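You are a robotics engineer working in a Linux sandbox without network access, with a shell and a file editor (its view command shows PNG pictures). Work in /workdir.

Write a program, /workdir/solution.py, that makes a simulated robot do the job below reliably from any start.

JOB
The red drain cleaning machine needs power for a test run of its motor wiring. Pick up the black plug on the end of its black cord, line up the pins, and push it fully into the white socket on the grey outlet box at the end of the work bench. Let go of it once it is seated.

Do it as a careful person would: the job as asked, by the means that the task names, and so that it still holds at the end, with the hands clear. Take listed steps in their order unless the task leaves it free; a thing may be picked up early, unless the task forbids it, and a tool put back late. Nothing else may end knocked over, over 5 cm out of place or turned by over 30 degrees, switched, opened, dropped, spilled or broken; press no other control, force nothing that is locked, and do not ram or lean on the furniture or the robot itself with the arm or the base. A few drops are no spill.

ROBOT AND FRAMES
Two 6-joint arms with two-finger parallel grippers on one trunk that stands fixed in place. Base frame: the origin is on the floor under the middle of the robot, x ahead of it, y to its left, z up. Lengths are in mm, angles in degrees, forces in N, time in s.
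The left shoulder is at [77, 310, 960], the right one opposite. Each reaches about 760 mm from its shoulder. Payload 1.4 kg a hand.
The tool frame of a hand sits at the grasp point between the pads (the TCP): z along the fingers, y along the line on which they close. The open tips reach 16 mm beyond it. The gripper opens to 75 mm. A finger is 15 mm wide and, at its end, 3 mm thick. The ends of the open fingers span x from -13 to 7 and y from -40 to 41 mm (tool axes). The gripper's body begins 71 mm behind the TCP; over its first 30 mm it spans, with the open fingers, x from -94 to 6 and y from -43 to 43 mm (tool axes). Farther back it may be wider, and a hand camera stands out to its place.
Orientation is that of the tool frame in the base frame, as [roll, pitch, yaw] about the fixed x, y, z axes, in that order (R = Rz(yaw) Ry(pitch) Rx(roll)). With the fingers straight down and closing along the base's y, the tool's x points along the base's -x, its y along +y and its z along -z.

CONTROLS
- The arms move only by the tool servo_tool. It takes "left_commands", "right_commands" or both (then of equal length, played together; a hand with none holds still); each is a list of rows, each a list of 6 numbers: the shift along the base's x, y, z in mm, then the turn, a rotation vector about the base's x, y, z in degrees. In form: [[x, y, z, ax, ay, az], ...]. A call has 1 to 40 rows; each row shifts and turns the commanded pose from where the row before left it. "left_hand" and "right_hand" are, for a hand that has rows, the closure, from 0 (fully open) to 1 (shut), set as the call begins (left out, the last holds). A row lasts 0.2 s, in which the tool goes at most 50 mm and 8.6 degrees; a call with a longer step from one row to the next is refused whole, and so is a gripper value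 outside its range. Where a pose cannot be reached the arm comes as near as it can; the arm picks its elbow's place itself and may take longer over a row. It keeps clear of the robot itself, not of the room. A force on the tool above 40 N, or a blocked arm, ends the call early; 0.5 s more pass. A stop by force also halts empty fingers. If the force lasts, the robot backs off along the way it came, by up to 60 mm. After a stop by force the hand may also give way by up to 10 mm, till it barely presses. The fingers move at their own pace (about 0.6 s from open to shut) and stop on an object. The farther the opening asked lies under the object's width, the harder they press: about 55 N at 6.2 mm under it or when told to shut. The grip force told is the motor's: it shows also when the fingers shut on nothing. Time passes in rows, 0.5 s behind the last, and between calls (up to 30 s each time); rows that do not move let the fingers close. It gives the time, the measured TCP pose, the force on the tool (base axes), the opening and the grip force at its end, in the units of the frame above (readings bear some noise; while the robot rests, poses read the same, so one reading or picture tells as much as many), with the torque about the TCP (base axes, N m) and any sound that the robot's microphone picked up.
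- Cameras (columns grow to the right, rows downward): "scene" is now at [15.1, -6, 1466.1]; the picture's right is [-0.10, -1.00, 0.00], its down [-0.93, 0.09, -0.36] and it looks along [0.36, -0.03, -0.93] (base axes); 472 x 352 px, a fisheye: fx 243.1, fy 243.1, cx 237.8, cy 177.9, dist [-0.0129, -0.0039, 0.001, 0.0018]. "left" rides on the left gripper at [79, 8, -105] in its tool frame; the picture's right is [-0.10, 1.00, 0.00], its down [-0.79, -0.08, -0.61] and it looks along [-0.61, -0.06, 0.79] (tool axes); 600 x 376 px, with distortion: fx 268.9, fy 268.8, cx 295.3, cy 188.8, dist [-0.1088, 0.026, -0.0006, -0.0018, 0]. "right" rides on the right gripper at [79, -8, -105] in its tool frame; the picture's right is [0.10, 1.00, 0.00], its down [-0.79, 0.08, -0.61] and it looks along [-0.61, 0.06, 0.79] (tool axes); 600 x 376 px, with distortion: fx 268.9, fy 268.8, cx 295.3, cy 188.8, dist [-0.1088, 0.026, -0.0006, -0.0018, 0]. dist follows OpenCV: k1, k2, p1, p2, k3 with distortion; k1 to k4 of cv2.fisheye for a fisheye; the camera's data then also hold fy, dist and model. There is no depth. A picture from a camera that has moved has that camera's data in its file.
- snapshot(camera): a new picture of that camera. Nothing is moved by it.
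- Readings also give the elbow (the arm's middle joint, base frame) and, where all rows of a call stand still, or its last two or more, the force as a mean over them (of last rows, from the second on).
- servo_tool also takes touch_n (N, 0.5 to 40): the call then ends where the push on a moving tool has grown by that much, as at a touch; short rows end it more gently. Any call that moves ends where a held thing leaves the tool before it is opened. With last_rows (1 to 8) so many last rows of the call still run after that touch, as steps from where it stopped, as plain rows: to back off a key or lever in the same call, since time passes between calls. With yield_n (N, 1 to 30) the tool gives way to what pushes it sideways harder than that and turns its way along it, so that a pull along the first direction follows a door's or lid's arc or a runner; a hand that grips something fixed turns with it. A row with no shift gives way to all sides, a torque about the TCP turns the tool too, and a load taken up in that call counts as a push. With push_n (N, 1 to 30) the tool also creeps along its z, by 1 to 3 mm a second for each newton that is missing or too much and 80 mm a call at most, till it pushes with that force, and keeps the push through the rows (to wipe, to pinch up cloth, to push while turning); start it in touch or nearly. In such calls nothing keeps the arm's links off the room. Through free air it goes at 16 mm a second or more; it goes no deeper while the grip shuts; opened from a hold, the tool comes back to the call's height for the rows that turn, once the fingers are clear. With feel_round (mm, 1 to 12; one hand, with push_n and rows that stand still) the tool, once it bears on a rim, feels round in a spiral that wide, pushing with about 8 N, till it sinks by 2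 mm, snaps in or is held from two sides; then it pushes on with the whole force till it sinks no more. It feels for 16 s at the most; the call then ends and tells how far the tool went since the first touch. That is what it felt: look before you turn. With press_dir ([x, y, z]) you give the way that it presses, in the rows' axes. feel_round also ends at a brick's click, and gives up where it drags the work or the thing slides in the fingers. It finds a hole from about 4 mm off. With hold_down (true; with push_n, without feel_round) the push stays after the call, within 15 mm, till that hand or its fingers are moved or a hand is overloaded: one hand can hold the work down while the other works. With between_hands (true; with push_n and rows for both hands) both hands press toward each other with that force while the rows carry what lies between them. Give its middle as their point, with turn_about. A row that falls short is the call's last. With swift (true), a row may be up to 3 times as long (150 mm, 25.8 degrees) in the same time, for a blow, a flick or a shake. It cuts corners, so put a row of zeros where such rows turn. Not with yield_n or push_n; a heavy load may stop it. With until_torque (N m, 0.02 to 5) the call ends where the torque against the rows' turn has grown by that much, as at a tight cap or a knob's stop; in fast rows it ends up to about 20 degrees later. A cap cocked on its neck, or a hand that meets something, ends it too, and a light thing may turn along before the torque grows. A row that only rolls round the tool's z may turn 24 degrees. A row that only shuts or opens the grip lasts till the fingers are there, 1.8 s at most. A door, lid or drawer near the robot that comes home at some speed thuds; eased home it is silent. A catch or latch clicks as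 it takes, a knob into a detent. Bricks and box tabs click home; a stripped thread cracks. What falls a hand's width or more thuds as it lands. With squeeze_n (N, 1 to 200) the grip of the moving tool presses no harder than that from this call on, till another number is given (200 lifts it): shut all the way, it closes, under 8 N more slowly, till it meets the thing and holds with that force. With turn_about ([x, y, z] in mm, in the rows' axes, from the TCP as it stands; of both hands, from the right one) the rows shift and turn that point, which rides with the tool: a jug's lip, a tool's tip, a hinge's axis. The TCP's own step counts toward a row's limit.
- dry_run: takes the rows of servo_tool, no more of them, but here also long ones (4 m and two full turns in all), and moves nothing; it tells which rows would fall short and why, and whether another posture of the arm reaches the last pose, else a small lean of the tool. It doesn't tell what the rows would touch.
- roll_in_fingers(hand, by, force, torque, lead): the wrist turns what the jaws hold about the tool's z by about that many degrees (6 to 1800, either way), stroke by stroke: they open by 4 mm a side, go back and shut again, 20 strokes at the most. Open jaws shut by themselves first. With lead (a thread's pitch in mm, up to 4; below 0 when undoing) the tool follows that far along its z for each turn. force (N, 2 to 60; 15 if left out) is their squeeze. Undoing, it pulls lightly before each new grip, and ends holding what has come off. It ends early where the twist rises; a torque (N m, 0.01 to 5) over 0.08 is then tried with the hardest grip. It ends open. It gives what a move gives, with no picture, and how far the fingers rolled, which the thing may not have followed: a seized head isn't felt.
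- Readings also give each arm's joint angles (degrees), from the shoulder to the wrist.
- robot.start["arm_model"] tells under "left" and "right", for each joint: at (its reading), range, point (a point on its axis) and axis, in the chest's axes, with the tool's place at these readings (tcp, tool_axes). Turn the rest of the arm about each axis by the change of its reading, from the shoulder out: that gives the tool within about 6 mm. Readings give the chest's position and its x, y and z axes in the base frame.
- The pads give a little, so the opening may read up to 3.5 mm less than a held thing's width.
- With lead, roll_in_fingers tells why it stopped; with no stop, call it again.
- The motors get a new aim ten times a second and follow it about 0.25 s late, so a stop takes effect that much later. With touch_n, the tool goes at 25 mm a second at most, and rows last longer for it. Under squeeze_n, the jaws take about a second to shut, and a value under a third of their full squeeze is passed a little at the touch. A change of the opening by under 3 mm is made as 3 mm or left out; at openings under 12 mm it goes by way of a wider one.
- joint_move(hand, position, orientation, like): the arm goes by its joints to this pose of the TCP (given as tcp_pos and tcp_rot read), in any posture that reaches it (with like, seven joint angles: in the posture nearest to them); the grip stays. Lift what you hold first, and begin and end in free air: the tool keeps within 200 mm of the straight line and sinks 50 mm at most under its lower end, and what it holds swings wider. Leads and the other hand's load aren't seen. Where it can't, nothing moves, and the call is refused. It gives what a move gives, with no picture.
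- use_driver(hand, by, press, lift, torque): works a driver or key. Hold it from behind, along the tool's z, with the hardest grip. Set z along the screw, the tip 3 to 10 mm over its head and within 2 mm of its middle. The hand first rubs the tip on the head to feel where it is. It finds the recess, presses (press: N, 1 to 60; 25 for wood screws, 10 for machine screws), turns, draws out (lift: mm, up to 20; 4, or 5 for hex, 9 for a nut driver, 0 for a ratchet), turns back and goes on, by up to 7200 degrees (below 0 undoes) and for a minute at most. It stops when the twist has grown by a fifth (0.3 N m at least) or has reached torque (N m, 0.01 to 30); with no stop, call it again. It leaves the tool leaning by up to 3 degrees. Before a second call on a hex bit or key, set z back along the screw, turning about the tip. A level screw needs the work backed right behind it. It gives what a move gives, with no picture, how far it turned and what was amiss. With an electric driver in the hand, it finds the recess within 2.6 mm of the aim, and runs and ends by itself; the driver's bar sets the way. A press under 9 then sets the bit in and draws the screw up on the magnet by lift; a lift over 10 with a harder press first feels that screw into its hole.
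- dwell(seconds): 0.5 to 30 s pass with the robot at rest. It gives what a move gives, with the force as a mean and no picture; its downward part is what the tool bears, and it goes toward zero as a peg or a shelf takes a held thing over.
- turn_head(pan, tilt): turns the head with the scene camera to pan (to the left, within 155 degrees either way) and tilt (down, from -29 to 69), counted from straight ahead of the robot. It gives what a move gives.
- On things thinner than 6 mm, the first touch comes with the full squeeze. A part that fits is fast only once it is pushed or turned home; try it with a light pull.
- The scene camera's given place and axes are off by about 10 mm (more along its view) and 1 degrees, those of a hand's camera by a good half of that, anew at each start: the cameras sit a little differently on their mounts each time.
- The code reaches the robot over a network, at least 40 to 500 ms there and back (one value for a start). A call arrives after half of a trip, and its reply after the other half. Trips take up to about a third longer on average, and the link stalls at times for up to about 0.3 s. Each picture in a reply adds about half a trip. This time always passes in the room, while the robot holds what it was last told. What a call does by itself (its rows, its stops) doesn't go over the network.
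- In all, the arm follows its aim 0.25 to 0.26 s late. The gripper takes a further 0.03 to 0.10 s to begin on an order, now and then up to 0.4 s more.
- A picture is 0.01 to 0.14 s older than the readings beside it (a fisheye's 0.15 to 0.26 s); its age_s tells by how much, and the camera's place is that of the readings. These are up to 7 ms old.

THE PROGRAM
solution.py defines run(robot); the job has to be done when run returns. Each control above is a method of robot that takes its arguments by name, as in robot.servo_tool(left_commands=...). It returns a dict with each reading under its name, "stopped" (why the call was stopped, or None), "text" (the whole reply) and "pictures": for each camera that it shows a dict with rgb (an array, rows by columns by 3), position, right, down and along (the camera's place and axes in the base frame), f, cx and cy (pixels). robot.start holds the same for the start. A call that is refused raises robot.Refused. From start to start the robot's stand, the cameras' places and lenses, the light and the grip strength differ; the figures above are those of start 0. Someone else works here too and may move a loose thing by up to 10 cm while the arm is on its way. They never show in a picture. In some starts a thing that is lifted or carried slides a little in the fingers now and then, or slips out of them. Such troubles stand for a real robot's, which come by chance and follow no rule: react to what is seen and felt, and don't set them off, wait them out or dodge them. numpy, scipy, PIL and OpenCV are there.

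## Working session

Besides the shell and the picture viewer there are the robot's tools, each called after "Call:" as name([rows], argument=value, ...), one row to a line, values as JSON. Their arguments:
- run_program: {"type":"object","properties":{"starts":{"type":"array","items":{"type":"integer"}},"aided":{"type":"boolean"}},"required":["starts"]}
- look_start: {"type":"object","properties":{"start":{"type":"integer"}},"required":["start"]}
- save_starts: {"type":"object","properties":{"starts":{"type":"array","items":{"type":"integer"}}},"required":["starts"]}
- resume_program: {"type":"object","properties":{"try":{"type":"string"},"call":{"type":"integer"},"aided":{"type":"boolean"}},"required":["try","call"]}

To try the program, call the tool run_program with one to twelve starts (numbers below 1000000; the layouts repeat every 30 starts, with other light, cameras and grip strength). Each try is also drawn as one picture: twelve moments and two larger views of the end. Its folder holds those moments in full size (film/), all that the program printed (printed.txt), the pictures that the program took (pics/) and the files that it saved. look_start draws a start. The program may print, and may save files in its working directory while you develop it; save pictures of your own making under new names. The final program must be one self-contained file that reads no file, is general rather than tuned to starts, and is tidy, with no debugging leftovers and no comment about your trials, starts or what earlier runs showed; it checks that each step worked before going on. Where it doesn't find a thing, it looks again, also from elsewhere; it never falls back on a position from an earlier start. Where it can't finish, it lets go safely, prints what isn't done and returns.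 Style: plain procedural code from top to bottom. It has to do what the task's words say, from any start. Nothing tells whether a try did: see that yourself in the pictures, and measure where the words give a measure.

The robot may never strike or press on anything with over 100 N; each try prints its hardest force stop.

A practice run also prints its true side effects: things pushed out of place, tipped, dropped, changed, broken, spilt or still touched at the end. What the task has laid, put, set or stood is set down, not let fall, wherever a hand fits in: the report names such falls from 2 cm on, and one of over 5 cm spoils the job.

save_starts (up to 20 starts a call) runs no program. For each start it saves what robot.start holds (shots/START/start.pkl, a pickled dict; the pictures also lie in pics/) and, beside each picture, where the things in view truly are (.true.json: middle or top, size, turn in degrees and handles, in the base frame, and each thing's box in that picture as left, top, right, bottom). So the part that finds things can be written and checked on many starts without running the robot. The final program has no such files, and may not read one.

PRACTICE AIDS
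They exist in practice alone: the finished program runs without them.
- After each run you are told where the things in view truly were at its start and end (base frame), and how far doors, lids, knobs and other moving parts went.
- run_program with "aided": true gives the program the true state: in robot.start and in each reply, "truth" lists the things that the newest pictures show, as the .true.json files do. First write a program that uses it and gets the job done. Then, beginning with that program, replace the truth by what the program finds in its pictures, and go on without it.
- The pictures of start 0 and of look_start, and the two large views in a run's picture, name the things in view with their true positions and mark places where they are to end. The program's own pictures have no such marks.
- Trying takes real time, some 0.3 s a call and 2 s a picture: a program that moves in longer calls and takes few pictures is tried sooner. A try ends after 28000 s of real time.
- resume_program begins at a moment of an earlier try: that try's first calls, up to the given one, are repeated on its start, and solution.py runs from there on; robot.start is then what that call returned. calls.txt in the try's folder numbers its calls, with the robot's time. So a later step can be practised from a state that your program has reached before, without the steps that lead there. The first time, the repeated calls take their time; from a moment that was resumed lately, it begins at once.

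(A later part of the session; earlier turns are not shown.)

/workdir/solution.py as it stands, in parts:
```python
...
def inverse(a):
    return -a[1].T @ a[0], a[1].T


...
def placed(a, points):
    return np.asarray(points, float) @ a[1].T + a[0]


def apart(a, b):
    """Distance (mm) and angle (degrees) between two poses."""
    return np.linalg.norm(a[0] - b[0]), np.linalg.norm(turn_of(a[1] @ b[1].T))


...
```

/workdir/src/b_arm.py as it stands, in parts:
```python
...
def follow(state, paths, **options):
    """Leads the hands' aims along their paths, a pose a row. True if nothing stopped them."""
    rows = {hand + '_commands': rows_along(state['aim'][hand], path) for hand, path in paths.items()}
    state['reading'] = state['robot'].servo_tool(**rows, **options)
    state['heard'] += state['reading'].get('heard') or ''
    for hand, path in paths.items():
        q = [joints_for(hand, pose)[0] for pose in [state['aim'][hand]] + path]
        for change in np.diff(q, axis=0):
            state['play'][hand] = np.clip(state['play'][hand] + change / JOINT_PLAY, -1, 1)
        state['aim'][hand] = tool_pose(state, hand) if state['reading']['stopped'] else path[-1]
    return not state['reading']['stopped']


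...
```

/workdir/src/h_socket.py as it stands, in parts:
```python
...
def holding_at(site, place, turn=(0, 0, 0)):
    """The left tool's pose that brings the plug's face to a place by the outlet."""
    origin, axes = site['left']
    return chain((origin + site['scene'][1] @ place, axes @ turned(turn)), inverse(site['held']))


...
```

```bash
cd /workdir; cat src/h_socket.py src/z_run.py; cat dev/aid.py; cat dev/s.py dev/l.sh dev/mk.sh
```

```text
# ---------------------------------------------------------------- plugging in
# Each arm is a little off from its readings, so `site` keeps the outlet's pose as each camera sees it,
# and under 'held' the plug's pose in the left tool's frame. A wrist's turn is read far worse than
# its shifts, so shifts go along the outlet's axes as the head saw them.

# Where the right hand looks at the socket from the side: place, turn, lean and roll.
SIDE_VIEWS = (([35, -110, -70], -10, 45, -15), ([45, -100, -80], -14, 45, -15), ([35, -105, -60], -4, 47, -20))
# The way to the outlet: the plug's place and turn, and the right hand, which leads the cord behind the box.
CARRY = ((([-155, 90, -180], [0, 30, 0]), ([-105, -50, -245], 5, 92)),
         (([-100, 50, -175], [0, 15, 0]), ([-30, -100, -240], 0, 88)),
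         (([0, 60, -120], [0, 0, 0]), ([10, -140, -160], 10, 75)),
         (([0, 60, -65], [-8, 0, 0]), SIDE_VIEWS[0]))
LAY_DOWN = (([20, -120, -60], 0, 45, -15), ([0, -122, 25], 5, 45, -10))         # the right hand, with the cord
PUSH = (2, 4, 7, 10, 13, 16, 19, 21, 21, 21, 18, 15, 12, 9, 6, 3, 0, 0)         # N, row by row
AIMS = ((1, 0), (1, 0), (2.8, 0), (1, 2), (1, -2), (-1, 0))     # mm beside the socket, against the cord's pull
PIN_LENGTH = 18.


def outlet_for_right(site):
    return site['right'][0], site['scene'][1]


def holding_at(site, place, turn=(0, 0, 0)):
    """The left tool's pose that brings the plug's face to a place by the outlet."""
    origin, axes = site['left']
    return chain((origin + site['scene'][1] @ place, axes @ turned(turn)), inverse(site['held']))


def held_plug(state, site):
    return chain(tool_pose(state, 'left'), site['held'])


def plug_by_outlet(state, site):
    face, axes = held_plug(state, site)
    return (face - site['left'][0]) @ site['scene'][1], site['left'][1].T @ axes


def note_plug(state, site, plug):
    """Takes it as known that the held plug now has this pose by the outlet."""
    face, axes = held_plug(state, site)
    site['left'] = (face - site['scene'][1] @ plug[0], axes @ plug[1].T)


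def carry_plug(state, site, stages):
    """Moves both hands through the stages. False as soon as the left hand has lost the plug or is stopped."""
    for left, right in stages:
        goals = {'left': holding_at(site, *left), 'right': pose_by(outlet_for_right(site), *right)}
        if not any(holds_plug(state) and move(state, step=15, **goals) for _ in range(2)):
            return False
    peek(state, 'carried')  # dev
    return holds_plug(state)


def find_outlet(view, guess, window, spread):
    """The outlet's pose near a guess, or None. A poor find is tried again from where it lies."""
    seen = guess
    for ranges in ((0.94, 1, 1.06), (0.8, 0.87, 0.94, 1, 1.06, 1.13, 1.2), (0.94, 1, 1.06)):
        seen, share = locate(view, OUTLET, (seen[0], guess[1]), spread, window, (-4, 0, 4), ranges)
        say('  box', share, placed(inverse(guess), seen[0]), turn_of(guess[1].T @ seen[1]))
        if share > 0.53:
            return seen
    return None


def outlet_from_front(state, site, view, window, spread):
    """Finds the outlet in a view of the left camera and notes where it lies. Its pose in that view, or None."""
    plug = held_plug(state, site)
    seen = find_outlet(view, chain(plug, inverse(plug_by_outlet(state, site))), window, spread)
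    if seen:
        note_plug(state, site, chain(inverse(seen), plug))
    return seen


def look_from_front(state, site, freedom):
    """Corrects by the left camera where plug and outlet lie. True if both were seen.

    This camera is poor at leans toward itself: `freedom` (0 to 1) is how much say it has in those.
    """
    view, tool, lean = take_view(state, 'left'), tool_pose(state, 'left'), 0.1 + 2 * freedom
    held = plug_in_hand(view, tool, site['held'], [3, lean, 6, lean, 3, lean / 2]) or plug_in_hand(view, tool, site['held'])
    if held is None:
        return False
    site['held'] = held
    view['screens'] += [(piece, chain(tool, held)) for piece in PLUG[:2]]
    return outlet_from_front(state, site, view, int(10 + 40 * freedom), [6, 10, 6, lean, 2, lean]) is not None


def look_from_side(state, site, freedom):
    """Corrects by the right camera how the plug leans and how far the socket is from the left hand. True if seen."""
    plug = plug_by_outlet(state, site)
    view = take_view(state, 'right')
    own = view['screens']
    view['screens'] = own + [(piece, chain(site['right'], plug)) for piece in PLUG[:2]]
    outlet = find_outlet(view, site['right'], 50, [15, 15, 15, 4, 4, 4])
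    if outlet is None:
        return False
    site['right'], guess = outlet, chain(outlet, plug)
    view['screens'] = own + [(finger, chain(guess, inverse(site['held']))) for finger in fingers(opening(state, 'left'))]
    shape = PLUG_AGAINST_LIGHT if plug[0][2] < -PIN_LENGTH else PLUG[:3]
    seen, share = locate(view, shape, guess, [0.3, 8, 2, 0.1 + 3 * freedom, 0.2, 0.2], 24 + int(16 * freedom))
    say('  side', share, plug[0], turn_of(plug[1]), '->', chain(inverse(outlet), seen)[0], turn_of(outlet[1].T @ seen[1]))
    sayplug('')
    if share < 0.5:
        return False
    lean = guess[1].T @ seen[1]
    site['held'] = chain(site['held'], (GRIP[0] - lean @ GRIP[0], lean))
    note_plug(state, site, chain(inverse(outlet), seen))
    return True


def lined_up(state, site, aim, within):
    plug = plug_by_outlet(state, site)
    return np.linalg.norm(plug[0][:2] - aim) < within and np.linalg.norm(turn_of(plug[1])[:2]) < 2 * within


def line_up(state, site, aim):
    """Lowers the pins into their holes in steps. False if it wasn't seen to be in line at each."""
    for height, freedom, within in ((50, 1, 8), (36, 0.4, 2.5), (7, 0, 1.5)):
        for _ in range(4):
            if not holds_plug(state):
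                return False
            steer(state, 'left', holding_at(site, [*aim, -height]), 0.5 + height / 50, 3, step=9)
            if ((freedom == 0 or look_from_front(state, site, freedom))
                    and look_from_side(state, site, freedom) and lined_up(state, site, aim, within)):
                break
        else:
            return False
    return True


def push_home(state, site, aim):
    """Sets the plug on the socket, pushes straight down and pulls lightly. True if it snapped in and stays."""
    state['heard'] = ''
    steer(state, 'left', holding_at(site, [*aim, -1]), within=0.6, tries=2, step=5)
    tell(state, 'down')
    if not lined_up(state, site, aim, 3):
        return False
    follow(state, {'left': [loaded(state, 'left', state['aim']['left'], -force * UP) for force in PUSH]})
    tell(state, 'pushed')
    if 'snap' not in state['heard']:
        return False
    rest, height = state['aim']['left'], tool_pose(state, 'left')[0][2]
    move(state, step=10, rest=2, left=loaded(state, 'left', rest, 3.5 * UP))
    tell(state, 'pulled')
    fast = holds_plug(state) and tool_pose(state, 'left')[0][2] < height + 8
    return fast and move(state, step=10, left=rest)


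def seat_plug(state, site):
    """Lines the plug up and pushes it home, with other aims and side views if it won't go. True if it is fast."""
    if outlet_from_front(state, site, take_view(state, 'left'), 70, [15, 15, 15, 4, 4, 4]):
        site['right'] = shifted(site['scene'], (site['left'][0] - site['scene'][0]) * [1, 1, 0])
    for aim, side_view in zip(AIMS, 2 * SIDE_VIEWS):
        if not holds_plug(state):
            return False
        move(state, step=10, left=holding_at(site, [0, 0, -50]), right=pose_by(outlet_for_right(site), *side_view))
        if line_up(state, site, aim) and push_home(state, site, aim):
            return True
    return False


def let_go_of_plug(state):
    """Opens the left hand and draws it straight back."""
    set_opening(state, 'left', 60)
    move(state, step=12, left=shifted(backed(state['aim']['left'], 60), 20 * UP))


def sits_in_socket(state, site):
    """Looks with the open left hand, from several places if need be, whether the plug stands flush on the socket."""
    for distance, height in ((60, 25), (70, 50), (100, 35)):
        move(state, step=12, left=backed(holding_at(site, [0, 0, -height]), distance))
        view = take_view(state, 'left')
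        own, seated = view['screens'], chain(held_plug(state, site), inverse(plug_by_outlet(state, site)))
        view['screens'] = own + [(piece, seated) for piece in PLUG[:2]]
        seated = outlet_from_front(state, site, view, 30, [6, 3, 6, 1, 2, 1])
        if seated:
            view['screens'] = own
            plug, share = locate(view, PLUG[:3], seated, [4, 0.5, 4, 0.5, 4, 0.5], 12)
            say('sits', share, placed(inverse(seated), plug[0]), apart(plug, seated)[1])
            if share > 0.4 and np.less(apart(plug, seated), [2.5, 4]).all():
                return True
    return False


# ---------------------------------------------------------------- the job

def park(state):
    move(state, widths={hand: 75 for hand in HANDS}, **PARKED)


def get_ready(state):
    """Parks the hands and measures their cameras, against another background if need be."""
    park(state)
    for hand in HANDS:
        for azimuth, lean in ((0, 35), (-30 * SIDE[hand], 0), (30 * SIDE[hand], 25)):
            if find_mount(state, hand):
                break
            move(state, **{hand: (PARKED[hand][0], leaning(azimuth, lean))})
        else:
            state['mount'][hand] = (np.zeros(3), np.eye(3))


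def take_back(state, site, taken):
    """Leaves the outlet, and lets the plug hang from the right hand again or else sets it on the bench."""
    if holds_plug(state):
        move(state, step=10, left=shifted(tool_pose(state, 'left'), 40 * UP))
    if carry_plug(state, site, CARRY[::-1]):
        move(state, step=15, **taken)
        if not holds_cord(state):
            move(state, step=12, left=holding_at(site, [-140, 70, 15]))
            press(state, 'left', -UP, 3)
        let_go_of_plug(state)
    else:
        let_go_of_plug(state)
        move(state, left=PARKED['left'])
        height = tool_pose(state, 'right')[0][2] - site['right'][0][2]
        lead_cord(state, outlet_for_right(site), [right for _, right in CARRY[::-1] if -right[0][2] > height + 20] + [HANG[-1]])


def plug_in(state, outlet):
    """Takes the hanging plug and seats it, starting over while the right hand has the cord. True once it is in."""
    for _ in range(2):
        if not holds_cord(state):
            return False
        held = take_plug(state, outlet)
        if held is None:
            let_go_of_plug(state)
            continue
        site, taken = {'scene': outlet, 'left': outlet, 'right': outlet, 'held': held}, dict(state['aim'])
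        if carry_plug(state, site, CARRY) and seat_plug(state, site):
            let_go_of_plug(state)
            if sits_in_socket(state, site):
                lead_cord(state, outlet_for_right(site), LAY_DOWN)
                let_go_of_cord(state)
                return sits_in_socket(state, site)
        say('take back', opening(state, 'left'), opening(state, 'right'))
        take_back(state, site, taken)
    return False


def do_job(state):
    """What is left undone, or None."""
    get_ready(state)
    undone = None
    for _ in range(2):
        park(state)
        outlet, cord = survey(state)
        if outlet is None or cord is None:
            undone = 'the outlet or the cord was not found'
            continue
        grip = pick_up_cord(state, cord)
        if grip is None:
            undone = 'the cord could not be picked up'
        elif lead_cord(state, outlet, HANG) and plug_in(state, outlet):
            return None
        else:
            undone = 'the plug could not be seated'
            move(state, left=PARKED['left'])
            if lead_cord(state, outlet, HANG[:1]):
                move(state, step=15, right=raised(grip, 170))
                move(state, step=10, right=shifted(grip, 8 * UP))
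        say(undone, opening(state, 'left'), opening(state, 'right'))
        sayplug('')
        let_go_of_cord(state)
    return undone


def run(robot):
    robot = Spy(robot); SPY.append(robot)  # dev
    state = begin(robot)
    undone = do_job(state)
    park(state)
    take_view(state, 'scene'); sayplug('end'); save(state)  # dev
    print('The plug is seated in the socket.' if undone is None else f'The plug is not in the socket: {undone}.')
import pickle
TRUTH = {}
LOG = []
def note(rep):
    for t in rep.get('truth', []) or []: TRUTH[t['name']] = t
class Spy:
    def __init__(s, robot): s.r = robot; s.start = robot.start; s.Refused = robot.Refused; s.n = 0; note(robot.start)
    def __getattr__(s, name):
        def call(**kw):
            rep = getattr(s.r, name)(**kw); s.n += 1; note(rep); s.last = rep
            LOG.append((name, kw, {k: v for k, v in rep.items() if k != 'pictures'}))
            return rep
        return call
def show(state, tag, hand, goal=None):
    r = state['reading']; p = tool_pose(state, hand); goal = goal or state['aim'][hand]
    print('#%d' % state['robot'].n, tag, hand, np.round(p[0], 1), 'err', np.round(p[0]-goal[0], 1), np.round(turn_of(p[1]@goal[1].T), 1), 'm', round(margin(hand, goal)), r['stopped'], 'F', r[hand+'_wrist_force'], 'o', r[hand+'_opening'])
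def vec(p): return '%s %s' % (np.round(p[0], 1), np.round(turn_of(p[1]), 1))
def sayplug(tag):
    t = TRUTH['machine plug']; print('    plug', tag, t['centre'], t['yaw'], t['tilt'])
def grip_in_plug(theta, back=20., side=0.):
    s, c = np.sin(np.radians(theta)), np.cos(np.radians(theta))
    return np.array([0, side, -back]), frame([0, -s, c], np.array([0, c, s]))
def save(state, name='state.pkl', **kw):
    pickle.dump(({k: v for k, v in state.items() if k != 'robot'}, kw, LOG), open(name, 'wb'))
np.set_printoptions(suppress=True, linewidth=200)
SPY = []
def say(*a):
    f = lambda x: str(np.round(x, 1).tolist()).replace(' ', '') if isinstance(x, np.ndarray) else '%.2f' % x if isinstance(x, (float, np.floating)) else str(x)
    line = '#%d ' % (SPY[0].n if SPY else 0) + ' '.join(map(f, a))
    open('log.txt', 'a').write(line + '\n')
def sayplug(tag):
    if 'machine plug' not in TRUTH or 'bench outlet' not in TRUTH: return
    t = TRUTH['machine plug']; d = np.array(t['centre']) - TRUTH['bench outlet']['centre'] - [0, 0, 28]
    say('    TRUE', tag, frame(-UP, heading(225)).T @ d, t['yaw'], t['tilt'])
def tell(st, tag, hand='left'):
    B = frame(-UP, heading(225)); r = st['reading']; t = r['text']
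    say(tag, 'pos', B.T @ tool_pose(st, hand)[0], 'F', B.T @ r[hand + '_wrist_force'], r['stopped'], [l for l in t.split('\n') if 'heard' in l or 'went' in l]); sayplug('')
def tell(st, tag, hand='left'):
    B = frame(-UP, heading(225)); r = st['reading']; t = r['text']; p = tool_pose(st, hand)
    say(tag, 'pos', B.T @ p[0], 'rot', turn_of(B.T @ p[1] @ GRIP[1].T), 'F', B.T @ r[hand + '_wrist_force'], r['stopped'] or '', [l for l in t.split('\n') if 'heard' in l or 'went' in l] or ''); sayplug('')
def peek(state, tag):
    state['robot'].snapshot(camera='scene')
    for name, t in TRUTH.items():
        if 'dish' in name: say('    dish', tag, t['centre'], t['yaw'], t.get('tilt'))
import sys,glob,re
for f in sorted(glob.glob('/workdir/runs/%s*/log.txt'%sys.argv[1]),key=lambda f:int(f.split('start')[1].split('/')[0])):
    L=open(f).read().split('\n'); o=[]
    T=lambda i: L[i+1].split('TRUE')[1].strip().replace('.00','') if i+1<len(L) and 'TRUE' in L[i+1] else ''
    dish=[l.split()[-2].replace('.00','') for l in L if 'dish' in l]
    for i,l in enumerate(L):
        if ' down ' in l: o.append('D'+T(i))
        if ' pushed ' in l: o.append('SNAP' if 'snap' in l else 'no')
        if ' sits ' in l: o.append('s'+l.split()[2])
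        if 'take back' in l or 'could not' in l or 'not found' in l: o.append(l)
        if ' hanging ' in l: o.append('h'+l.split()[2])
        if ' aside ' in l: o.append('a'+l.split()[2][:-3])
    print(f.split('/')[3][4:],' '.join(o),'| dish',' '.join(dish[:3]+dish[-1:]))
#!/bin/sh
for f in /workdir/runs/$1*/log.txt; do echo "== $f"; cat $f | tr '\n' '|' | sed 's/|#[0-9]* *TRUE/ T/g' | tr '|' '\n'; done
#!/bin/sh
cd /workdir; cat src/[a-y]_*.py dev/aid.py > solution.py
if [ -n "$2" ]; then python3 dev/emb.py $2 >> solution.py; fi
cat dev/$1.py >> solution.py
```

```bash
cd /workdir; python3 dev/s.py 038; python3 dev/s.py 039; for f in runs/038*/log.txt runs/039*/log.txt; do tail -1 $f; done; grep -h sits runs/038*/log.txt runs/039*/log.txt
```

```text
start15 a-4 h0.81 D[-0.7,-0.7,-2.0] -134 1 SNAP s0.67 s0.56 | dish -135 -135 -135 -135
start25 a-6 h0.76 h0.79 h0.82 D[0.0,0.0,-2.0] -134 1 SNAP s0.65 s0.54 | dish -135 -135 -135 -135
start26 a-4 h0.86 D[-0.7,-2.1,-2.0] -132 3 SNAP s0.61 s0.73 | dish -135 -135 -135 -135
start27 a-7 h0.86 h0.93 h0.92 D[0.7,-14.8,-2.0] -132 2 no D[0.0,0.0,-2.0] -134 0 SNAP s0.73 s0.66 | dish -135 -135 -135 -135
start28 a-2 h0.77 D[-0.7,-0.7,-2.0] -134 1 SNAP s0.67 s0.58 | dish -134 -134 -134 -134
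start30 a-4 h0.83 h0.91 D[0.0,0.0,-2.0] -135 1 SNAP s0.73 s0.65 | dish -135 -135 -135 -135
start31 a-4 h0.80 D[0.0,0.0,-2.0] -134 1 SNAP s0.72 s0.66 | dish -135 -135 -135 -135
start32 a-3 h0.80 D[0.0,0.0,-2.0] -134 1 SNAP s0.77 s0.86 | dish -134 -134 -134 -134
start33 a-5 h0.77 D[-0.0,-1.4,-2.0] -131 2 SNAP s0.63 s0.52 | dish -134 -134 -134 -134
start34 a-6 h0.85 h0.84 D[0.7,-0.7,-2.0] -134 1 SNAP s0.71 s0.61 | dish -132 -132 -132 -132
start35 a-4 h0.95 D[0.0,0.0,-2.0] -136 1 SNAP s0.85 s0.68 | dish -135 -135 -135 -135
start36 a-8 h0.86 h0.84 D[-7.1,4.2,0.0] -133 1 no D[0.7,-0.7,-2.0] -135 1 SNAP s0.90 s0.89 s0.85 | dish -136 -137 -137 -137
start27 a-7 h0.88 h0.84 D[-0.7,-0.7,-2.0] -134 1 SNAP s0.83 s0.74 | dish -135 -135 -135
start36 a-8 h0.84 h0.83 D[0.7,-0.7,-3.0] -133 2 SNAP s0.64 s0.64 s0.70 s0.81 | dish -137 -137 -137
start37 a-8 h0.83 D[-0.7,-0.7,-2.0] -133 2 SNAP s0.81 s0.94 | dish -135 -135 -135
start38 a-9 h0.81 h0.83 D[0.7,-0.7,-2.0] -134 1 SNAP s0.77 s0.75 | dish -135 -135 -135
start39 a-5 h0.86 D[0.0,0.0,-2.0] -135 1 SNAP s0.59 s0.63 | dish -136 -136 -136
start40 a-7 h0.83 D[0.7,-0.7,-2.0] -132 2 SNAP s0.91 s0.87 | dish -135 -135 -135
start41 a-12 h0.75 D[-0.7,-0.7,-2.0] -133 0 SNAP s0.70 s0.64 | dish -134 -134 -134
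start42 a-3 h0.87 h0.92 h0.92 D[0.0,0.0,-2.0] -134 0 SNAP s0.84 s0.82 | dish -139 -139 -139
start43 a-3 h0.75 D[0.0,0.0,-2.0] -133 1 SNAP s0.82 s0.68 | dish -135 -135 -135
start44 a-3 h0.78 D[0.0,0.0,-2.0] -133 1 SNAP s0.68 s0.63 | dish -135 -135 -135
#76     TRUE end [0.0,0.0,0.0] -133.00 0
#83     TRUE end [0.0,0.0,0.0] -134.00 0
#73     TRUE end [0.0,0.0,0.0] -132.00 0
#123     TRUE end [0.0,0.0,0.0] -134.00 0
#76     TRUE end [0.0,0.0,0.0] -134.00 0
#79     TRUE end [0.0,0.0,0.0] -135.00 0
#76     TRUE end [0.0,0.0,0.0] -134.00 0
#74     TRUE end [0.0,0.0,0.0] -134.00 0
#76     TRUE end [0.0,0.0,0.0] -131.00 0
#82     TRUE end [0.0,0.0,0.0] -134.00 0
#76     TRUE end [0.0,0.0,0.0] -136.00 0
#118     TRUE end [0.0,0.0,0.0] -135.00 0
#79     TRUE end [0.0,0.0,0.0] -134.00 0
#90     TRUE end [0.0,0.0,0.0] -133.00 0
#79     TRUE end [0.0,0.0,0.0] -133.00 0
#86     TRUE end [0.0,0.0,0.0] -134.00 0
#79     TRUE end [0.0,0.0,0.0] -135.00 0
#75     TRUE end [0.0,0.0,0.0] -132.00 0
#81     TRUE end [0.0,0.0,0.0] -132.00 0
#80     TRUE end [0.0,0.0,0.0] -134.00 0
#72     TRUE end [0.0,0.0,0.0] -133.00 0
#80     TRUE end [0.0,0.0,0.0] -132.00 0
#68 sits 0.67 [-0.0,0.0,0.1] 0.07
#74 sits 0.56 [-0.1,-0.1,-0.3] 1.00
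#75 sits 0.65 [-0.2,-0.3,0.1] 0.82
#81 sits 0.54 [-0.3,-0.1,-0.1] 0.73
#65 sits 0.61 [0.2,-0.2,0.6] 0.27
#71 sits 0.73 [0.8,-0.2,0.7] 0.50
#115 sits 0.73 [0.2,-0.3,-0.1] 0.39
#121 sits 0.66 [-0.1,-0.1,-0.3] 0.14
#68 sits 0.67 [0.0,-0.2,0.0] 0.55
#74 sits 0.58 [-0.0,-0.2,0.6] 0.56
#71 sits 0.73 [-0.3,-0.2,0.0] 0.36
#77 sits 0.65 [-0.4,-0.2,-0.1] 0.60
#68 sits 0.72 [-0.0,-0.1,0.1] 0.26
#74 sits 0.66 [0.0,-0.2,0.4] 0.39
#66 sits 0.77 [0.1,-0.2,-0.2] 0.23
#72 sits 0.86 [0.6,-0.2,0.1] 0.13
#68 sits 0.63 [1.5,-0.3,0.6] 0.95
#74 sits 0.52 [1.0,-0.3,0.3] 0.39
#74 sits 0.71 [-0.0,-0.0,0.1] 0.48
#80 sits 0.61 [-0.0,-0.1,0.3] 0.09
#68 sits 0.85 [-0.0,-0.4,-0.2] 0.62
#74 sits 0.68 [-0.5,-0.1,0.1] 1.31
#108 sits 0.90 [0.5,-0.1,2.8] 0.85
#110 sits 0.89 [1.0,0.2,1.9] 0.44
#116 sits 0.85 [0.9,0.2,2.0] 0.31
#71 sits 0.83 [0.3,-0.2,-0.4] 0.19
#77 sits 0.74 [0.1,-0.3,-0.1] 0.29
#78 sits 0.64 [-0.6,-0.1,0.0] 2.25
#84 sits 0.64 [-1.1,-0.2,2.5] 0.98
#86 sits 0.70 [1.1,-0.1,3.7] 1.09
#88 sits 0.81 [0.4,-0.2,2.4] 0.64
#71 sits 0.81 [0.3,-0.4,-0.2] 0.23
#77 sits 0.94 [0.7,-0.6,-0.2] 0.24
#78 sits 0.77 [0.1,-0.3,-0.1] 0.18
#84 sits 0.75 [0.2,-0.2,0.1] 0.07
#71 sits 0.59 [-0.1,-0.2,0.7] 0.66
#77 sits 0.63 [-0.1,-0.3,0.7] 0.41
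#67 sits 0.91 [0.9,-0.3,-0.4] 0.51
#73 sits 0.87 [0.7,-0.4,-0.3] 0.43
#73 sits 0.70 [0.0,-0.2,0.1] 0.32
#79 sits 0.64 [-0.3,-0.1,-0.1] 1.08
#72 sits 0.84 [0.6,-0.4,-0.4] 0.45
#78 sits 0.82 [0.2,-0.4,-0.1] 0.39
#64 sits 0.82 [0.1,-0.3,-0.2] 0.27
#70 sits 0.68 [0.0,-0.2,-0.1] 0.69
#72 sits 0.68 [0.2,-0.3,0.1] 0.14
#78 sits 0.63 [1.7,-0.1,-0.1] 0.92
```

```bash
cd /workdir; cp -r src dev/old/src_039; python3 - <<'E'
import re
def sub(f,a,b):
    s=open(f).read(); assert s.count(a)==1,(f,a,s.count(a)); open(f,'w').write(s.replace(a,b))
h='src/h_socket.py'
sub(h,"AIMS = ((1, 0), (1, 0), (2.8, 0), (1, 2), (1, -2), (-1, 0))     # mm beside the socket, against the cord's pull\n",
"AIMS = ((1, 0), (1, 0), (2.8, 0), (1, 2), (1, -2), (-1, 0))     # mm beside the socket's middle, push by push\nTWIST = (0, 0, 1.3)     # degrees by which the aim leads the plug\n")
sub(h,"holding_at(site, [*aim, -height]), 0.5","holding_at(site, [*aim, -height], TWIST), 0.5")
sub(h,"holding_at(site, [*aim, -1]), within","holding_at(site, [*aim, -1], TWIST), within")
sub(h,"""            if share > 0.4 and np.less(apart(plug, seated), [2.5, 4]).all():
""","""            x, y, depth = placed(inverse(seated), plug[0])
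            if share > 0.4 and np.hypot(x, y) < 3 and -2.5 < depth < 6 and apart(plug, seated)[1] < 5:
""")
b='src/b_arm.py'
sub(b,"""    state['reading'] = state['robot'].servo_tool(**rows, **options)
""","""    try:
        state['reading'] = state['robot'].servo_tool(**rows, **options)
    except state['robot'].Refused:
        return False
""")
z='src/z_run.py'
s=open(z).read().replace("for _ in range(2):\n        if not holds_cord","for _ in range(4):\n        if not holds_cord").replace("for _ in range(2):\n        park","for _ in range(5):\n        park"); open(z,'w').write(s)
E
cat > dev/final.py <<'E'
import glob,re,ast
out=[]
for f in sorted(glob.glob('/workdir/src/[a-z]_*.py')):
    for l in open(f):
        if l.rstrip().endswith('# dev') or re.match(r'\s*(say|sayplug|tell)\(',l): continue
        out.append(l)
s=''.join(out).rstrip()+'\n'
ast.parse(s)
open('/workdir/solution.py','w').write(s)
print(len(s.split('\n')),'lines, longest',max(map(len,s.split('\n'))))
names=re.findall(r'^def (\w+)|^([A-Z_]+) =',s,re.M)
for n in [a or b for a,b in names]:
    if len(re.findall(r'\b%s\b'%n,s))<2: print('unused',n)
E
python3 dev/final.py; python3 -m pyflakes solution.py; grep -n "say\|tell(\|peek\|TRUTH\|truth\|SPY" solution.py
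```

```text
1072 lines, longest 128
unused run
884:    This camera is poor at leans toward itself: `freedom` (0 to 1) is how much say it has in those.
python3.13: No module named pyflakes
```

Call:
run_program(starts=[100,101,102,103,104,105,106,107,108,109,110,111])

```text
start 100: the program ran to its end; ended at 108 s after 71 calls; force stops 0; side effects: none; picture: runs/040_start100/film.png
truly, at the start (base frame, mm): machine plug middle [570.0, 82.0, 772.0], turned 135.0 degrees; bench outlet middle [514.0, -129.0, 806.0], turned -135.0 degrees; outlet test button middle [534.0, -149.0, 808.0], slid to -0.0 (shut 0.0, open 2.0); outlet reset button middle [545.0, -160.0, 808.0], slid to -0.0 (shut 0.0, open 2.0)
truly, at the end (base frame, mm): machine plug middle [514.0, -129.0, 834.0], turned -135.0 degrees; bench outlet middle [514.0, -129.0, 806.0], turned -135.0 degrees; outlet reset button middle [545.0, -160.0, 808.0], slid to -0.0 (shut 0.0, open 2.0); outlet test button middle [534.0, -149.0, 808.0], slid to -0.0 (shut 0.0, open 2.0)
truly, parts that move: outlet test button slides from 0 (shut) to 2 (open) mm: -0 at the start, -0 to -0 on the way, -0 at the end; outlet reset button slides from 0 (shut) to 2 (open) mm: -0 at the start, -0 to -0 on the way, -0 at the end; new motor pulley turns from 0 (shut) to 360 (open) degrees: 0 at the start, 0 to 0 on the way, 0 at the end; new motor hose barb turns from 0 (shut) to 3 (open) degrees: -0 at the start, -0 to -0 on the way, -0 at the end; new motor reset button slides from 0 (shut) to 3 (open) mm: -0 at the start, -0 to -0 on the way, -0 at the end; new motor direction switch turns from -24 (shut) to 24 (open) degrees: -0 at the start, -0 to -0 on the way, -0 at the end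; new motor cord locknut turns from 0 (shut) to 3 (open) degrees: 0 at the start, 0 to 0 on the way, 0 at the end
The plug is seated in the socket.

start 101: the program ran to its end; ended at 107 s after 73 calls; force stops 0; side effects: none; picture: runs/040_start101/film.png
truly, at the start (base frame, mm): machine plug middle [605.0, 118.0, 772.0], turned 135.0 degrees; bench outlet middle [549.0, -94.0, 806.0], turned -135.0 degrees; outlet test button middle [569.0, -114.0, 808.0], slid to -0.0 (shut 0.0, open 2.0); outlet reset button middle [581.0, -125.0, 808.0], slid to -0.0 (shut 0.0, open 2.0)
truly, at the end (base frame, mm): machine plug middle [549.0, -94.0, 834.0], turned -134.0 degrees; bench outlet middle [549.0, -94.0, 806.0], turned -135.0 degrees
truly, parts that move: outlet test button slides from 0 (shut) to 2 (open) mm: -0 at the start, -0 to -0 on the way, -0 at the end; outlet reset button slides from 0 (shut) to 2 (open) mm: -0 at the start, -0 to -0 on the way, -0 at the end; new motor pulley turns from 0 (shut) to 360 (open) degrees: 0 at the start, 0 to 0 on the way, 0 at the end; new motor hose barb turns from 0 (shut) to 3 (open) degrees: -0 at the start, -0 to -0 on the way, -0 at the end; new motor reset button slides from 0 (shut) to 3 (open) mm: -0 at the start, -0 to -0 on the way, -0 at the end; new motor direction switch turns from -24 (shut) to 24 (open) degrees: -0 at the start, -0 to -0 on the way, -0 at the end; new motor cord locknut turns from 0 (shut) to 3 (open) degrees: 0 at the start, 0 to 0 on the way, 0 at the end
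The plug is seated in the socket.

start 102: the program ran to its end; ended at 120 s after 75 calls; force stops 0; side effects: none; picture: runs/040_start102/film.png
truly, at the start (base frame, mm): machine plug middle [641.0, 82.0, 772.0], turned 135.0 degrees; bench outlet middle [585.0, -129.0, 806.0], turned -135.0 degrees; outlet test button middle [605.0, -149.0, 808.0], slid to -0.0 (shut 0.0, open 2.0); outlet reset button middle [616.0, -160.0, 808.0], slid to -0.0 (shut 0.0, open 2.0)
truly, at the end (base frame, mm): machine plug middle [585.0, -129.0, 834.0], turned -136.0 degrees; bench outlet middle [585.0, -129.0, 806.0], turned -135.0 degrees
truly, parts that move: outlet test button slides from 0 (shut) to 2 (open) mm: -0 at the start, -0 to -0 on the way, -0 at the end; outlet reset button slides from 0 (shut) to 2 (open) mm: -0 at the start, -0 to -0 on the way, -0 at the end; new motor pulley turns from 0 (shut) to 360 (open) degrees: 0 at the start, 0 to 0 on the way, 0 at the end; new motor hose barb turns from 0 (shut) to 3 (open) degrees: -0 at the start, -0 to -0 on the way, -0 at the end; new motor cord locknut turns from 0 (shut) to 3 (open) degrees: 0 at the start, 0 to 0 on the way, 0 at the end; new motor direction switch turns from -24 (shut) to 24 (open) degrees: -0 at the start, -0 to -0 on the way, -0 at the end
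The plug is seated in the socket.

start 103: the program ran to its end; ended at 116 s after 72 calls; force stops 0; side effects: none; picture: runs/040_start103/film.png
truly, at the start (base frame, mm): machine plug middle [535.0, 118.0, 772.0], turned 135.0 degrees; bench outlet middle [479.0, -94.0, 806.0], turned -135.0 degrees; outlet test button middle [499.0, -114.0, 808.0], slid to -0.0 (shut 0.0, open 2.0); outlet reset button middle [510.0, -125.0, 808.0], slid to -0.0 (shut 0.0, open 2.0); new motor pulley middle [679.0, -190.0, 835.0], turned to 0.0 degrees (shut 0.0, open 360.0); new motor box cover middle [695.0, -17.0, 862.0], turned -135.0 degrees
truly, at the end (base frame, mm): machine plug middle [479.0, -94.0, 834.0], turned -134.0 degrees; bench outlet middle [479.0, -94.0, 806.0], turned -135.0 degrees; outlet reset button middle [510.0, -125.0, 808.0], slid to -0.0 (shut 0.0, open 2.0); outlet test button middle [499.0, -114.0, 808.0], slid to -0.0 (shut 0.0, open 2.0); steel parts dish middle [685.0, 311.0, 777.0], turned -135.0 degrees
truly, parts that move: outlet test button slides from 0 (shut) to 2 (open) mm: -0 at the start, -0 to -0 on the way, -0 at the end; outlet reset button slides from 0 (shut) to 2 (open) mm: -0 at the start, -0 to -0 on the way, -0 at the end; new motor pulley turns from 0 (shut) to 360 (open) degrees: 0 at the start, 0 to 0 on the way, 0 at the end; new motor hose barb turns from 0 (shut) to 3 (open) degrees: -0 at the start, -0 to -0 on the way, -0 at the end; new motor direction switch turns from -24 (shut) to 24 (open) degrees: -0 at the start, -0 to -0 on the way, -0 at the end; new motor reset button slides from 0 (shut) to 3 (open) mm: -0 at the start, -0 to -0 on the way, -0 at the end; new motor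 cord locknut turns from 0 (shut) to 3 (open) degrees: 0 at the start, 0 to 0 on the way, 0 at the end
The plug is seated in the socket.

start 104: the program ran to its end; ended at 122 s after 80 calls; force stops 0; side effects: none; picture: runs/040_start104/film.png
truly, at the start (base frame, mm): machine plug middle [570.0, 82.0, 772.0], turned 135.0 degrees; bench outlet middle [514.0, -129.0, 806.0], turned -135.0 degrees; outlet test button middle [534.0, -149.0, 808.0], slid to -0.0 (shut 0.0, open 2.0); outlet reset button middle [545.0, -160.0, 808.0], slid to -0.0 (shut 0.0, open 2.0); new motor pulley middle [715.0, -226.0, 835.0], turned to 0.0 degrees (shut 0.0, open 360.0)
truly, at the end (base frame, mm): machine plug middle [514.0, -129.0, 834.0], turned -133.0 degrees; bench outlet middle [514.0, -129.0, 806.0], turned -135.0 degrees; outlet test button middle [534.0, -149.0, 808.0], slid to -0.0 (shut 0.0, open 2.0); outlet reset button middle [545.0, -160.0, 808.0], slid to -0.0 (shut 0.0, open 2.0)
truly, parts that move: outlet test button slides from 0 (shut) to 2 (open) mm: -0 at the start, -0 to -0 on the way, -0 at the end; outlet reset button slides from 0 (shut) to 2 (open) mm: -0 at the start, -0 to -0 on the way, -0 at the end; new motor pulley turns from 0 (shut) to 360 (open) degrees: 0 at the start, 0 to 0 on the way, 0 at the end; new motor hose barb turns from 0 (shut) to 3 (open) degrees: -0 at the start, -0 to -0 on the way, -0 at the end; new motor direction switch turns from -24 (shut) to 24 (open) degrees: -0 at the start, -0 to -0 on the way, -0 at the end; new motor reset button slides from 0 (shut) to 3 (open) mm: -0 at the start, -0 to -0 on the way, -0 at the end; new motor cord locknut turns from 0 (shut) to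 3 (open) degrees: 0 at the start, 0 to 0 on the way, 0 at the end
The plug is seated in the socket.

start 105: the program ran to its end; ended at 135 s after 69 calls; force stops 0; side effects: none; picture: runs/040_start105/film.png
truly, at the start (base frame, mm): machine plug middle [605.0, 117.0, 772.0], turned 135.0 degrees; bench outlet middle [549.0, -94.0, 806.0], turned -135.0 degrees; outlet test button middle [569.0, -114.0, 808.0], slid to -0.0 (shut 0.0, open 2.0); outlet reset button middle [581.0, -125.0, 808.0], slid to -0.0 (shut 0.0, open 2.0)
truly, at the end (base frame, mm): machine plug middle [549.0, -94.0, 834.0], turned -133.0 degrees; bench outlet middle [549.0, -94.0, 806.0], turned -135.0 degrees; outlet reset button middle [581.0, -125.0, 808.0], slid to -0.0 (shut 0.0, open 2.0); outlet test button middle [569.0, -114.0, 808.0], slid to -0.0 (shut 0.0, open 2.0)
truly, parts that move: outlet test button slides from 0 (shut) to 2 (open) mm: -0 at the start, -0 to -0 on the way, -0 at the end; outlet reset button slides from 0 (shut) to 2 (open) mm: -0 at the start, -0 to -0 on the way, -0 at the end; new motor pulley turns from 0 (shut) to 360 (open) degrees: 0 at the start, 0 to 0 on the way, 0 at the end; new motor direction switch turns from -24 (shut) to 24 (open) degrees: -0 at the start, -0 to -0 on the way, -0 at the end; new motor hose barb turns from 0 (shut) to 3 (open) degrees: -0 at the start, -0 to -0 on the way, -0 at the end; new motor reset button slides from 0 (shut) to 3 (open) mm: -0 at the start, -0 to -0 on the way, -0 at the end; new motor cord locknut turns from 0 (shut) to 3 (open) degrees: 0 at the start, 0 to 0 on the way, 0 at the end
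The plug is seated in the socket.

start 106: the program ran to its end; ended at 116 s after 69 calls; force stops 0; side effects: none; picture: runs/040_start106/film.png
truly, at the start (base frame, mm): machine plug middle [535.0, 118.0, 772.0], turned 135.0 degrees; bench outlet middle [479.0, -94.0, 806.0], turned -135.0 degrees; outlet test button middle [499.0, -114.0, 808.0], slid to -0.0 (shut 0.0, open 2.0); outlet reset button middle [510.0, -125.0, 808.0], slid to -0.0 (shut 0.0, open 2.0)
truly, at the end (base frame, mm): machine plug middle [479.0, -94.0, 834.0], turned -135.0 degrees; bench outlet middle [479.0, -94.0, 806.0], turned -135.0 degrees; outlet reset button middle [510.0, -125.0, 808.0], slid to -0.0 (shut 0.0, open 2.0); outlet test button middle [499.0, -114.0, 808.0], slid to -0.0 (shut 0.0, open 2.0); steel parts dish middle [686.0, 311.0, 777.0], turned -135.0 degrees
truly, parts that move: outlet test button slides from 0 (shut) to 2 (open) mm: -0 at the start, -0 to -0 on the way, -0 at the end; outlet reset button slides from 0 (shut) to 2 (open) mm: -0 at the start, -0 to -0 on the way, -0 at the end; new motor pulley turns from 0 (shut) to 360 (open) degrees: 0 at the start, 0 to 0 on the way, 0 at the end; new motor hose barb turns from 0 (shut) to 3 (open) degrees: -0 at the start, -0 to -0 on the way, -0 at the end; new motor reset button slides from 0 (shut) to 3 (open) mm: -0 at the start, -0 to -0 on the way, -0 at the end; new motor direction switch turns from -24 (shut) to 24 (open) degrees: -0 at the start, -0 to -0 on the way, -0 at the end; new motor cord locknut turns from 0 (shut) to 3 (open) degrees: 0 at the start, 0 to 0 on the way, 0 at the end
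The plug is seated in the socket.

start 107: the program ran to its end; ended at 104 s after 71 calls; force stops 0; side effects: none; picture: runs/040_start107/film.png
truly, at the start (base frame, mm): machine plug middle [570.0, 82.0, 772.0], turned 135.0 degrees; bench outlet middle [514.0, -129.0, 806.0], turned -135.0 degrees; outlet test button middle [534.0, -149.0, 808.0], slid to -0.0 (shut 0.0, open 2.0); outlet reset button middle [545.0, -160.0, 808.0], slid to -0.0 (shut 0.0, open 2.0); new motor pulley middle [715.0, -226.0, 835.0], turned to 0.0 degrees (shut 0.0, open 360.0)
truly, at the end (base frame, mm): machine plug middle [514.0, -129.0, 834.0], turned -135.0 degrees; bench outlet middle [514.0, -129.0, 806.0], turned -135.0 degrees; outlet reset button middle [545.0, -160.0, 808.0], slid to -0.0 (shut 0.0, open 2.0); outlet test button middle [534.0, -149.0, 808.0], slid to -0.0 (shut 0.0, open 2.0)
truly, parts that move: outlet test button slides from 0 (shut) to 2 (open) mm: -0 at the start, -0 to -0 on the way, -0 at the end; outlet reset button slides from 0 (shut) to 2 (open) mm: -0 at the start, -0 to -0 on the way, -0 at the end; new motor pulley turns from 0 (shut) to 360 (open) degrees: 0 at the start, 0 to 0 on the way, 0 at the end; new motor hose barb turns from 0 (shut) to 3 (open) degrees: -0 at the start, -0 to -0 on the way, -0 at the end; new motor reset button slides from 0 (shut) to 3 (open) mm: -0 at the start, -0 to -0 on the way, -0 at the end; new motor direction switch turns from -24 (shut) to 24 (open) degrees: -0 at the start, -0 to -0 on the way, -0 at the end; new motor cord locknut turns from 0 (shut) to 3 (open) degrees: 0 at the start, 0 to 0 on the way, 0 at the end
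The plug is seated in the socket.

start 108: the program ran to its end; ended at 115 s after 78 calls; force stops 0; side effects: none; picture: runs/040_start108/film.png
truly, at the start (base frame, mm): machine plug middle [605.0, 118.0, 772.0], turned 135.0 degrees; bench outlet middle [549.0, -94.0, 806.0], turned -135.0 degrees; outlet test button middle [569.0, -114.0, 808.0], slid to -0.0 (shut 0.0, open 2.0); outlet reset button middle [581.0, -125.0, 808.0], slid to -0.0 (shut 0.0, open 2.0)
truly, at the end (base frame, mm): machine plug middle [549.0, -94.0, 834.0], turned -134.0 degrees; bench outlet middle [549.0, -94.0, 806.0], turned -135.0 degrees; outlet reset button middle [581.0, -125.0, 808.0], slid to -0.0 (shut 0.0, open 2.0); outlet test button middle [569.0, -114.0, 808.0], slid to -0.0 (shut 0.0, open 2.0)
truly, parts that move: outlet test button slides from 0 (shut) to 2 (open) mm: -0 at the start, -0 to -0 on the way, -0 at the end; outlet reset button slides from 0 (shut) to 2 (open) mm: -0 at the start, -0 to -0 on the way, -0 at the end; new motor pulley turns from 0 (shut) to 360 (open) degrees: 0 at the start, 0 to 0 on the way, 0 at the end; new motor direction switch turns from -24 (shut) to 24 (open) degrees: -0 at the start, -0 to -0 on the way, -0 at the end; new motor reset button slides from 0 (shut) to 3 (open) mm: -0 at the start, -0 to -0 on the way, -0 at the end; new motor hose barb turns from 0 (shut) to 3 (open) degrees: -0 at the start, -0 to -0 on the way, -0 at the end; new motor cord locknut turns from 0 (shut) to 3 (open) degrees: 0 at the start, 0 to 0 on the way, 0 at the end
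The plug is seated in the socket.

start 109: the program ran to its end; ended at 116 s after 78 calls; force stops 0; side effects: none; picture: runs/040_start109/film.png
truly, at the start (base frame, mm): machine plug middle [570.0, 82.0, 772.0], turned 135.0 degrees; bench outlet middle [514.0, -129.0, 806.0], turned -135.0 degrees; outlet test button middle [534.0, -149.0, 808.0], slid to -0.0 (shut 0.0, open 2.0); outlet reset button middle [545.0, -160.0, 808.0], slid to -0.0 (shut 0.0, open 2.0); new motor box cover middle [730.0, -52.0, 862.0], turned -135.0 degrees
truly, at the end (base frame, mm): machine plug middle [514.0, -129.0, 834.0], turned -133.0 degrees; bench outlet middle [514.0, -129.0, 806.0], turned -135.0 degrees; outlet reset button middle [545.0, -160.0, 808.0], slid to -0.0 (shut 0.0, open 2.0); outlet test button middle [534.0, -149.0, 808.0], slid to -0.0 (shut 0.0, open 2.0)
truly, parts that move: outlet test button slides from 0 (shut) to 2 (open) mm: -0 at the start, -0 to -0 on the way, -0 at the end; outlet reset button slides from 0 (shut) to 2 (open) mm: -0 at the start, -0 to -0 on the way, -0 at the end; new motor pulley turns from 0 (shut) to 360 (open) degrees: 0 at the start, 0 to 0 on the way, 0 at the end; new motor hose barb turns from 0 (shut) to 3 (open) degrees: -0 at the start, -0 to -0 on the way, -0 at the end; new motor reset button slides from 0 (shut) to 3 (open) mm: -0 at the start, -0 to -0 on the way, -0 at the end; new motor direction switch turns from -24 (shut) to 24 (open) degrees: -0 at the start, -0 to -0 on the way, -0 at the end; new motor cord locknut turns from 0 (shut) to 3 (open) degrees: 0 at the start, 0 to 0 on the way, 0 at the end
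The plug is seated in the socket.

start 110: the program ran to its end; ended at 134 s after 102 calls; force stops 0; side effects: none; picture: runs/040_start110/film.png
truly, at the start (base frame, mm): machine plug middle [605.0, 118.0, 772.0], turned 135.0 degrees; bench outlet middle [549.0, -94.0, 806.0], turned -135.0 degrees; outlet test button middle [569.0, -114.0, 808.0], slid to -0.0 (shut 0.0, open 2.0); outlet reset button middle [581.0, -125.0, 808.0], slid to -0.0 (shut 0.0, open 2.0)
truly, at the end (base frame, mm): machine plug middle [549.0, -94.0, 834.0], turned -135.0 degrees; bench outlet middle [549.0, -94.0, 806.0], turned -135.0 degrees; outlet reset button middle [581.0, -125.0, 808.0], slid to -0.0 (shut 0.0, open 2.0); outlet test button middle [569.0, -114.0, 808.0], slid to -0.0 (shut 0.0, open 2.0)
truly, parts that move: outlet test button slides from 0 (shut) to 2 (open) mm: -0 at the start, -0 to -0 on the way, -0 at the end; outlet reset button slides from 0 (shut) to 2 (open) mm: -0 at the start, -0 to -0 on the way, -0 at the end; new motor pulley turns from 0 (shut) to 360 (open) degrees: 0 at the start, 0 to 0 on the way, 0 at the end; new motor hose barb turns from 0 (shut) to 3 (open) degrees: -0 at the start, -0 to -0 on the way, -0 at the end; new motor reset button slides from 0 (shut) to 3 (open) mm: -0 at the start, -0 to -0 on the way, -0 at the end; new motor direction switch turns from -24 (shut) to 24 (open) degrees: -0 at the start, -0 to -0 on the way, -0 at the end; new motor cord locknut turns from 0 (shut) to 3 (open) degrees: 0 at the start, 0 to 0 on the way, 0 at the end
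The plug is seated in the socket.

start 111: the program ran to its end; ended at 106 s after 67 calls; force stops 0; side effects: none; picture: runs/040_start111/film.png
truly, at the start (base frame, mm): machine plug middle [570.0, 82.0, 772.0], turned 135.0 degrees; bench outlet middle [514.0, -129.0, 806.0], turned -135.0 degrees; outlet test button middle [534.0, -149.0, 808.0], slid to -0.0 (shut 0.0, open 2.0); outlet reset button middle [545.0, -160.0, 808.0], slid to -0.0 (shut 0.0, open 2.0)
truly, at the end (base frame, mm): machine plug middle [514.0, -129.0, 834.0], turned -136.0 degrees; bench outlet middle [514.0, -129.0, 806.0], turned -135.0 degrees; outlet reset button middle [545.0, -160.0, 808.0], slid to -0.0 (shut 0.0, open 2.0); outlet test button middle [534.0, -149.0, 808.0], slid to -0.0 (shut 0.0, open 2.0)
truly, parts that move: outlet test button slides from 0 (shut) to 2 (open) mm: -0 at the start, -0 to -0 on the way, -0 at the end; outlet reset button slides from 0 (shut) to 2 (open) mm: -0 at the start, -0 to -0 on the way, -0 at the end; new motor pulley turns from 0 (shut) to 360 (open) degrees: 0 at the start, 0 to 0 on the way, 0 at the end; new motor hose barb turns from 0 (shut) to 3 (open) degrees: -0 at the start, -0 to -0 on the way, -0 at the end; new motor reset button slides from 0 (shut) to 3 (open) mm: -0 at the start, -0 to -0 on the way, -0 at the end; new motor direction switch turns from -24 (shut) to 24 (open) degrees: -0 at the start, -0 to -0 on the way, -0 at the end; new motor cord locknut turns from 0 (shut) to 3 (open) degrees: 0 at the start, 0 to 0 on the way, 0 at the end
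The plug is seated in the socket.
```

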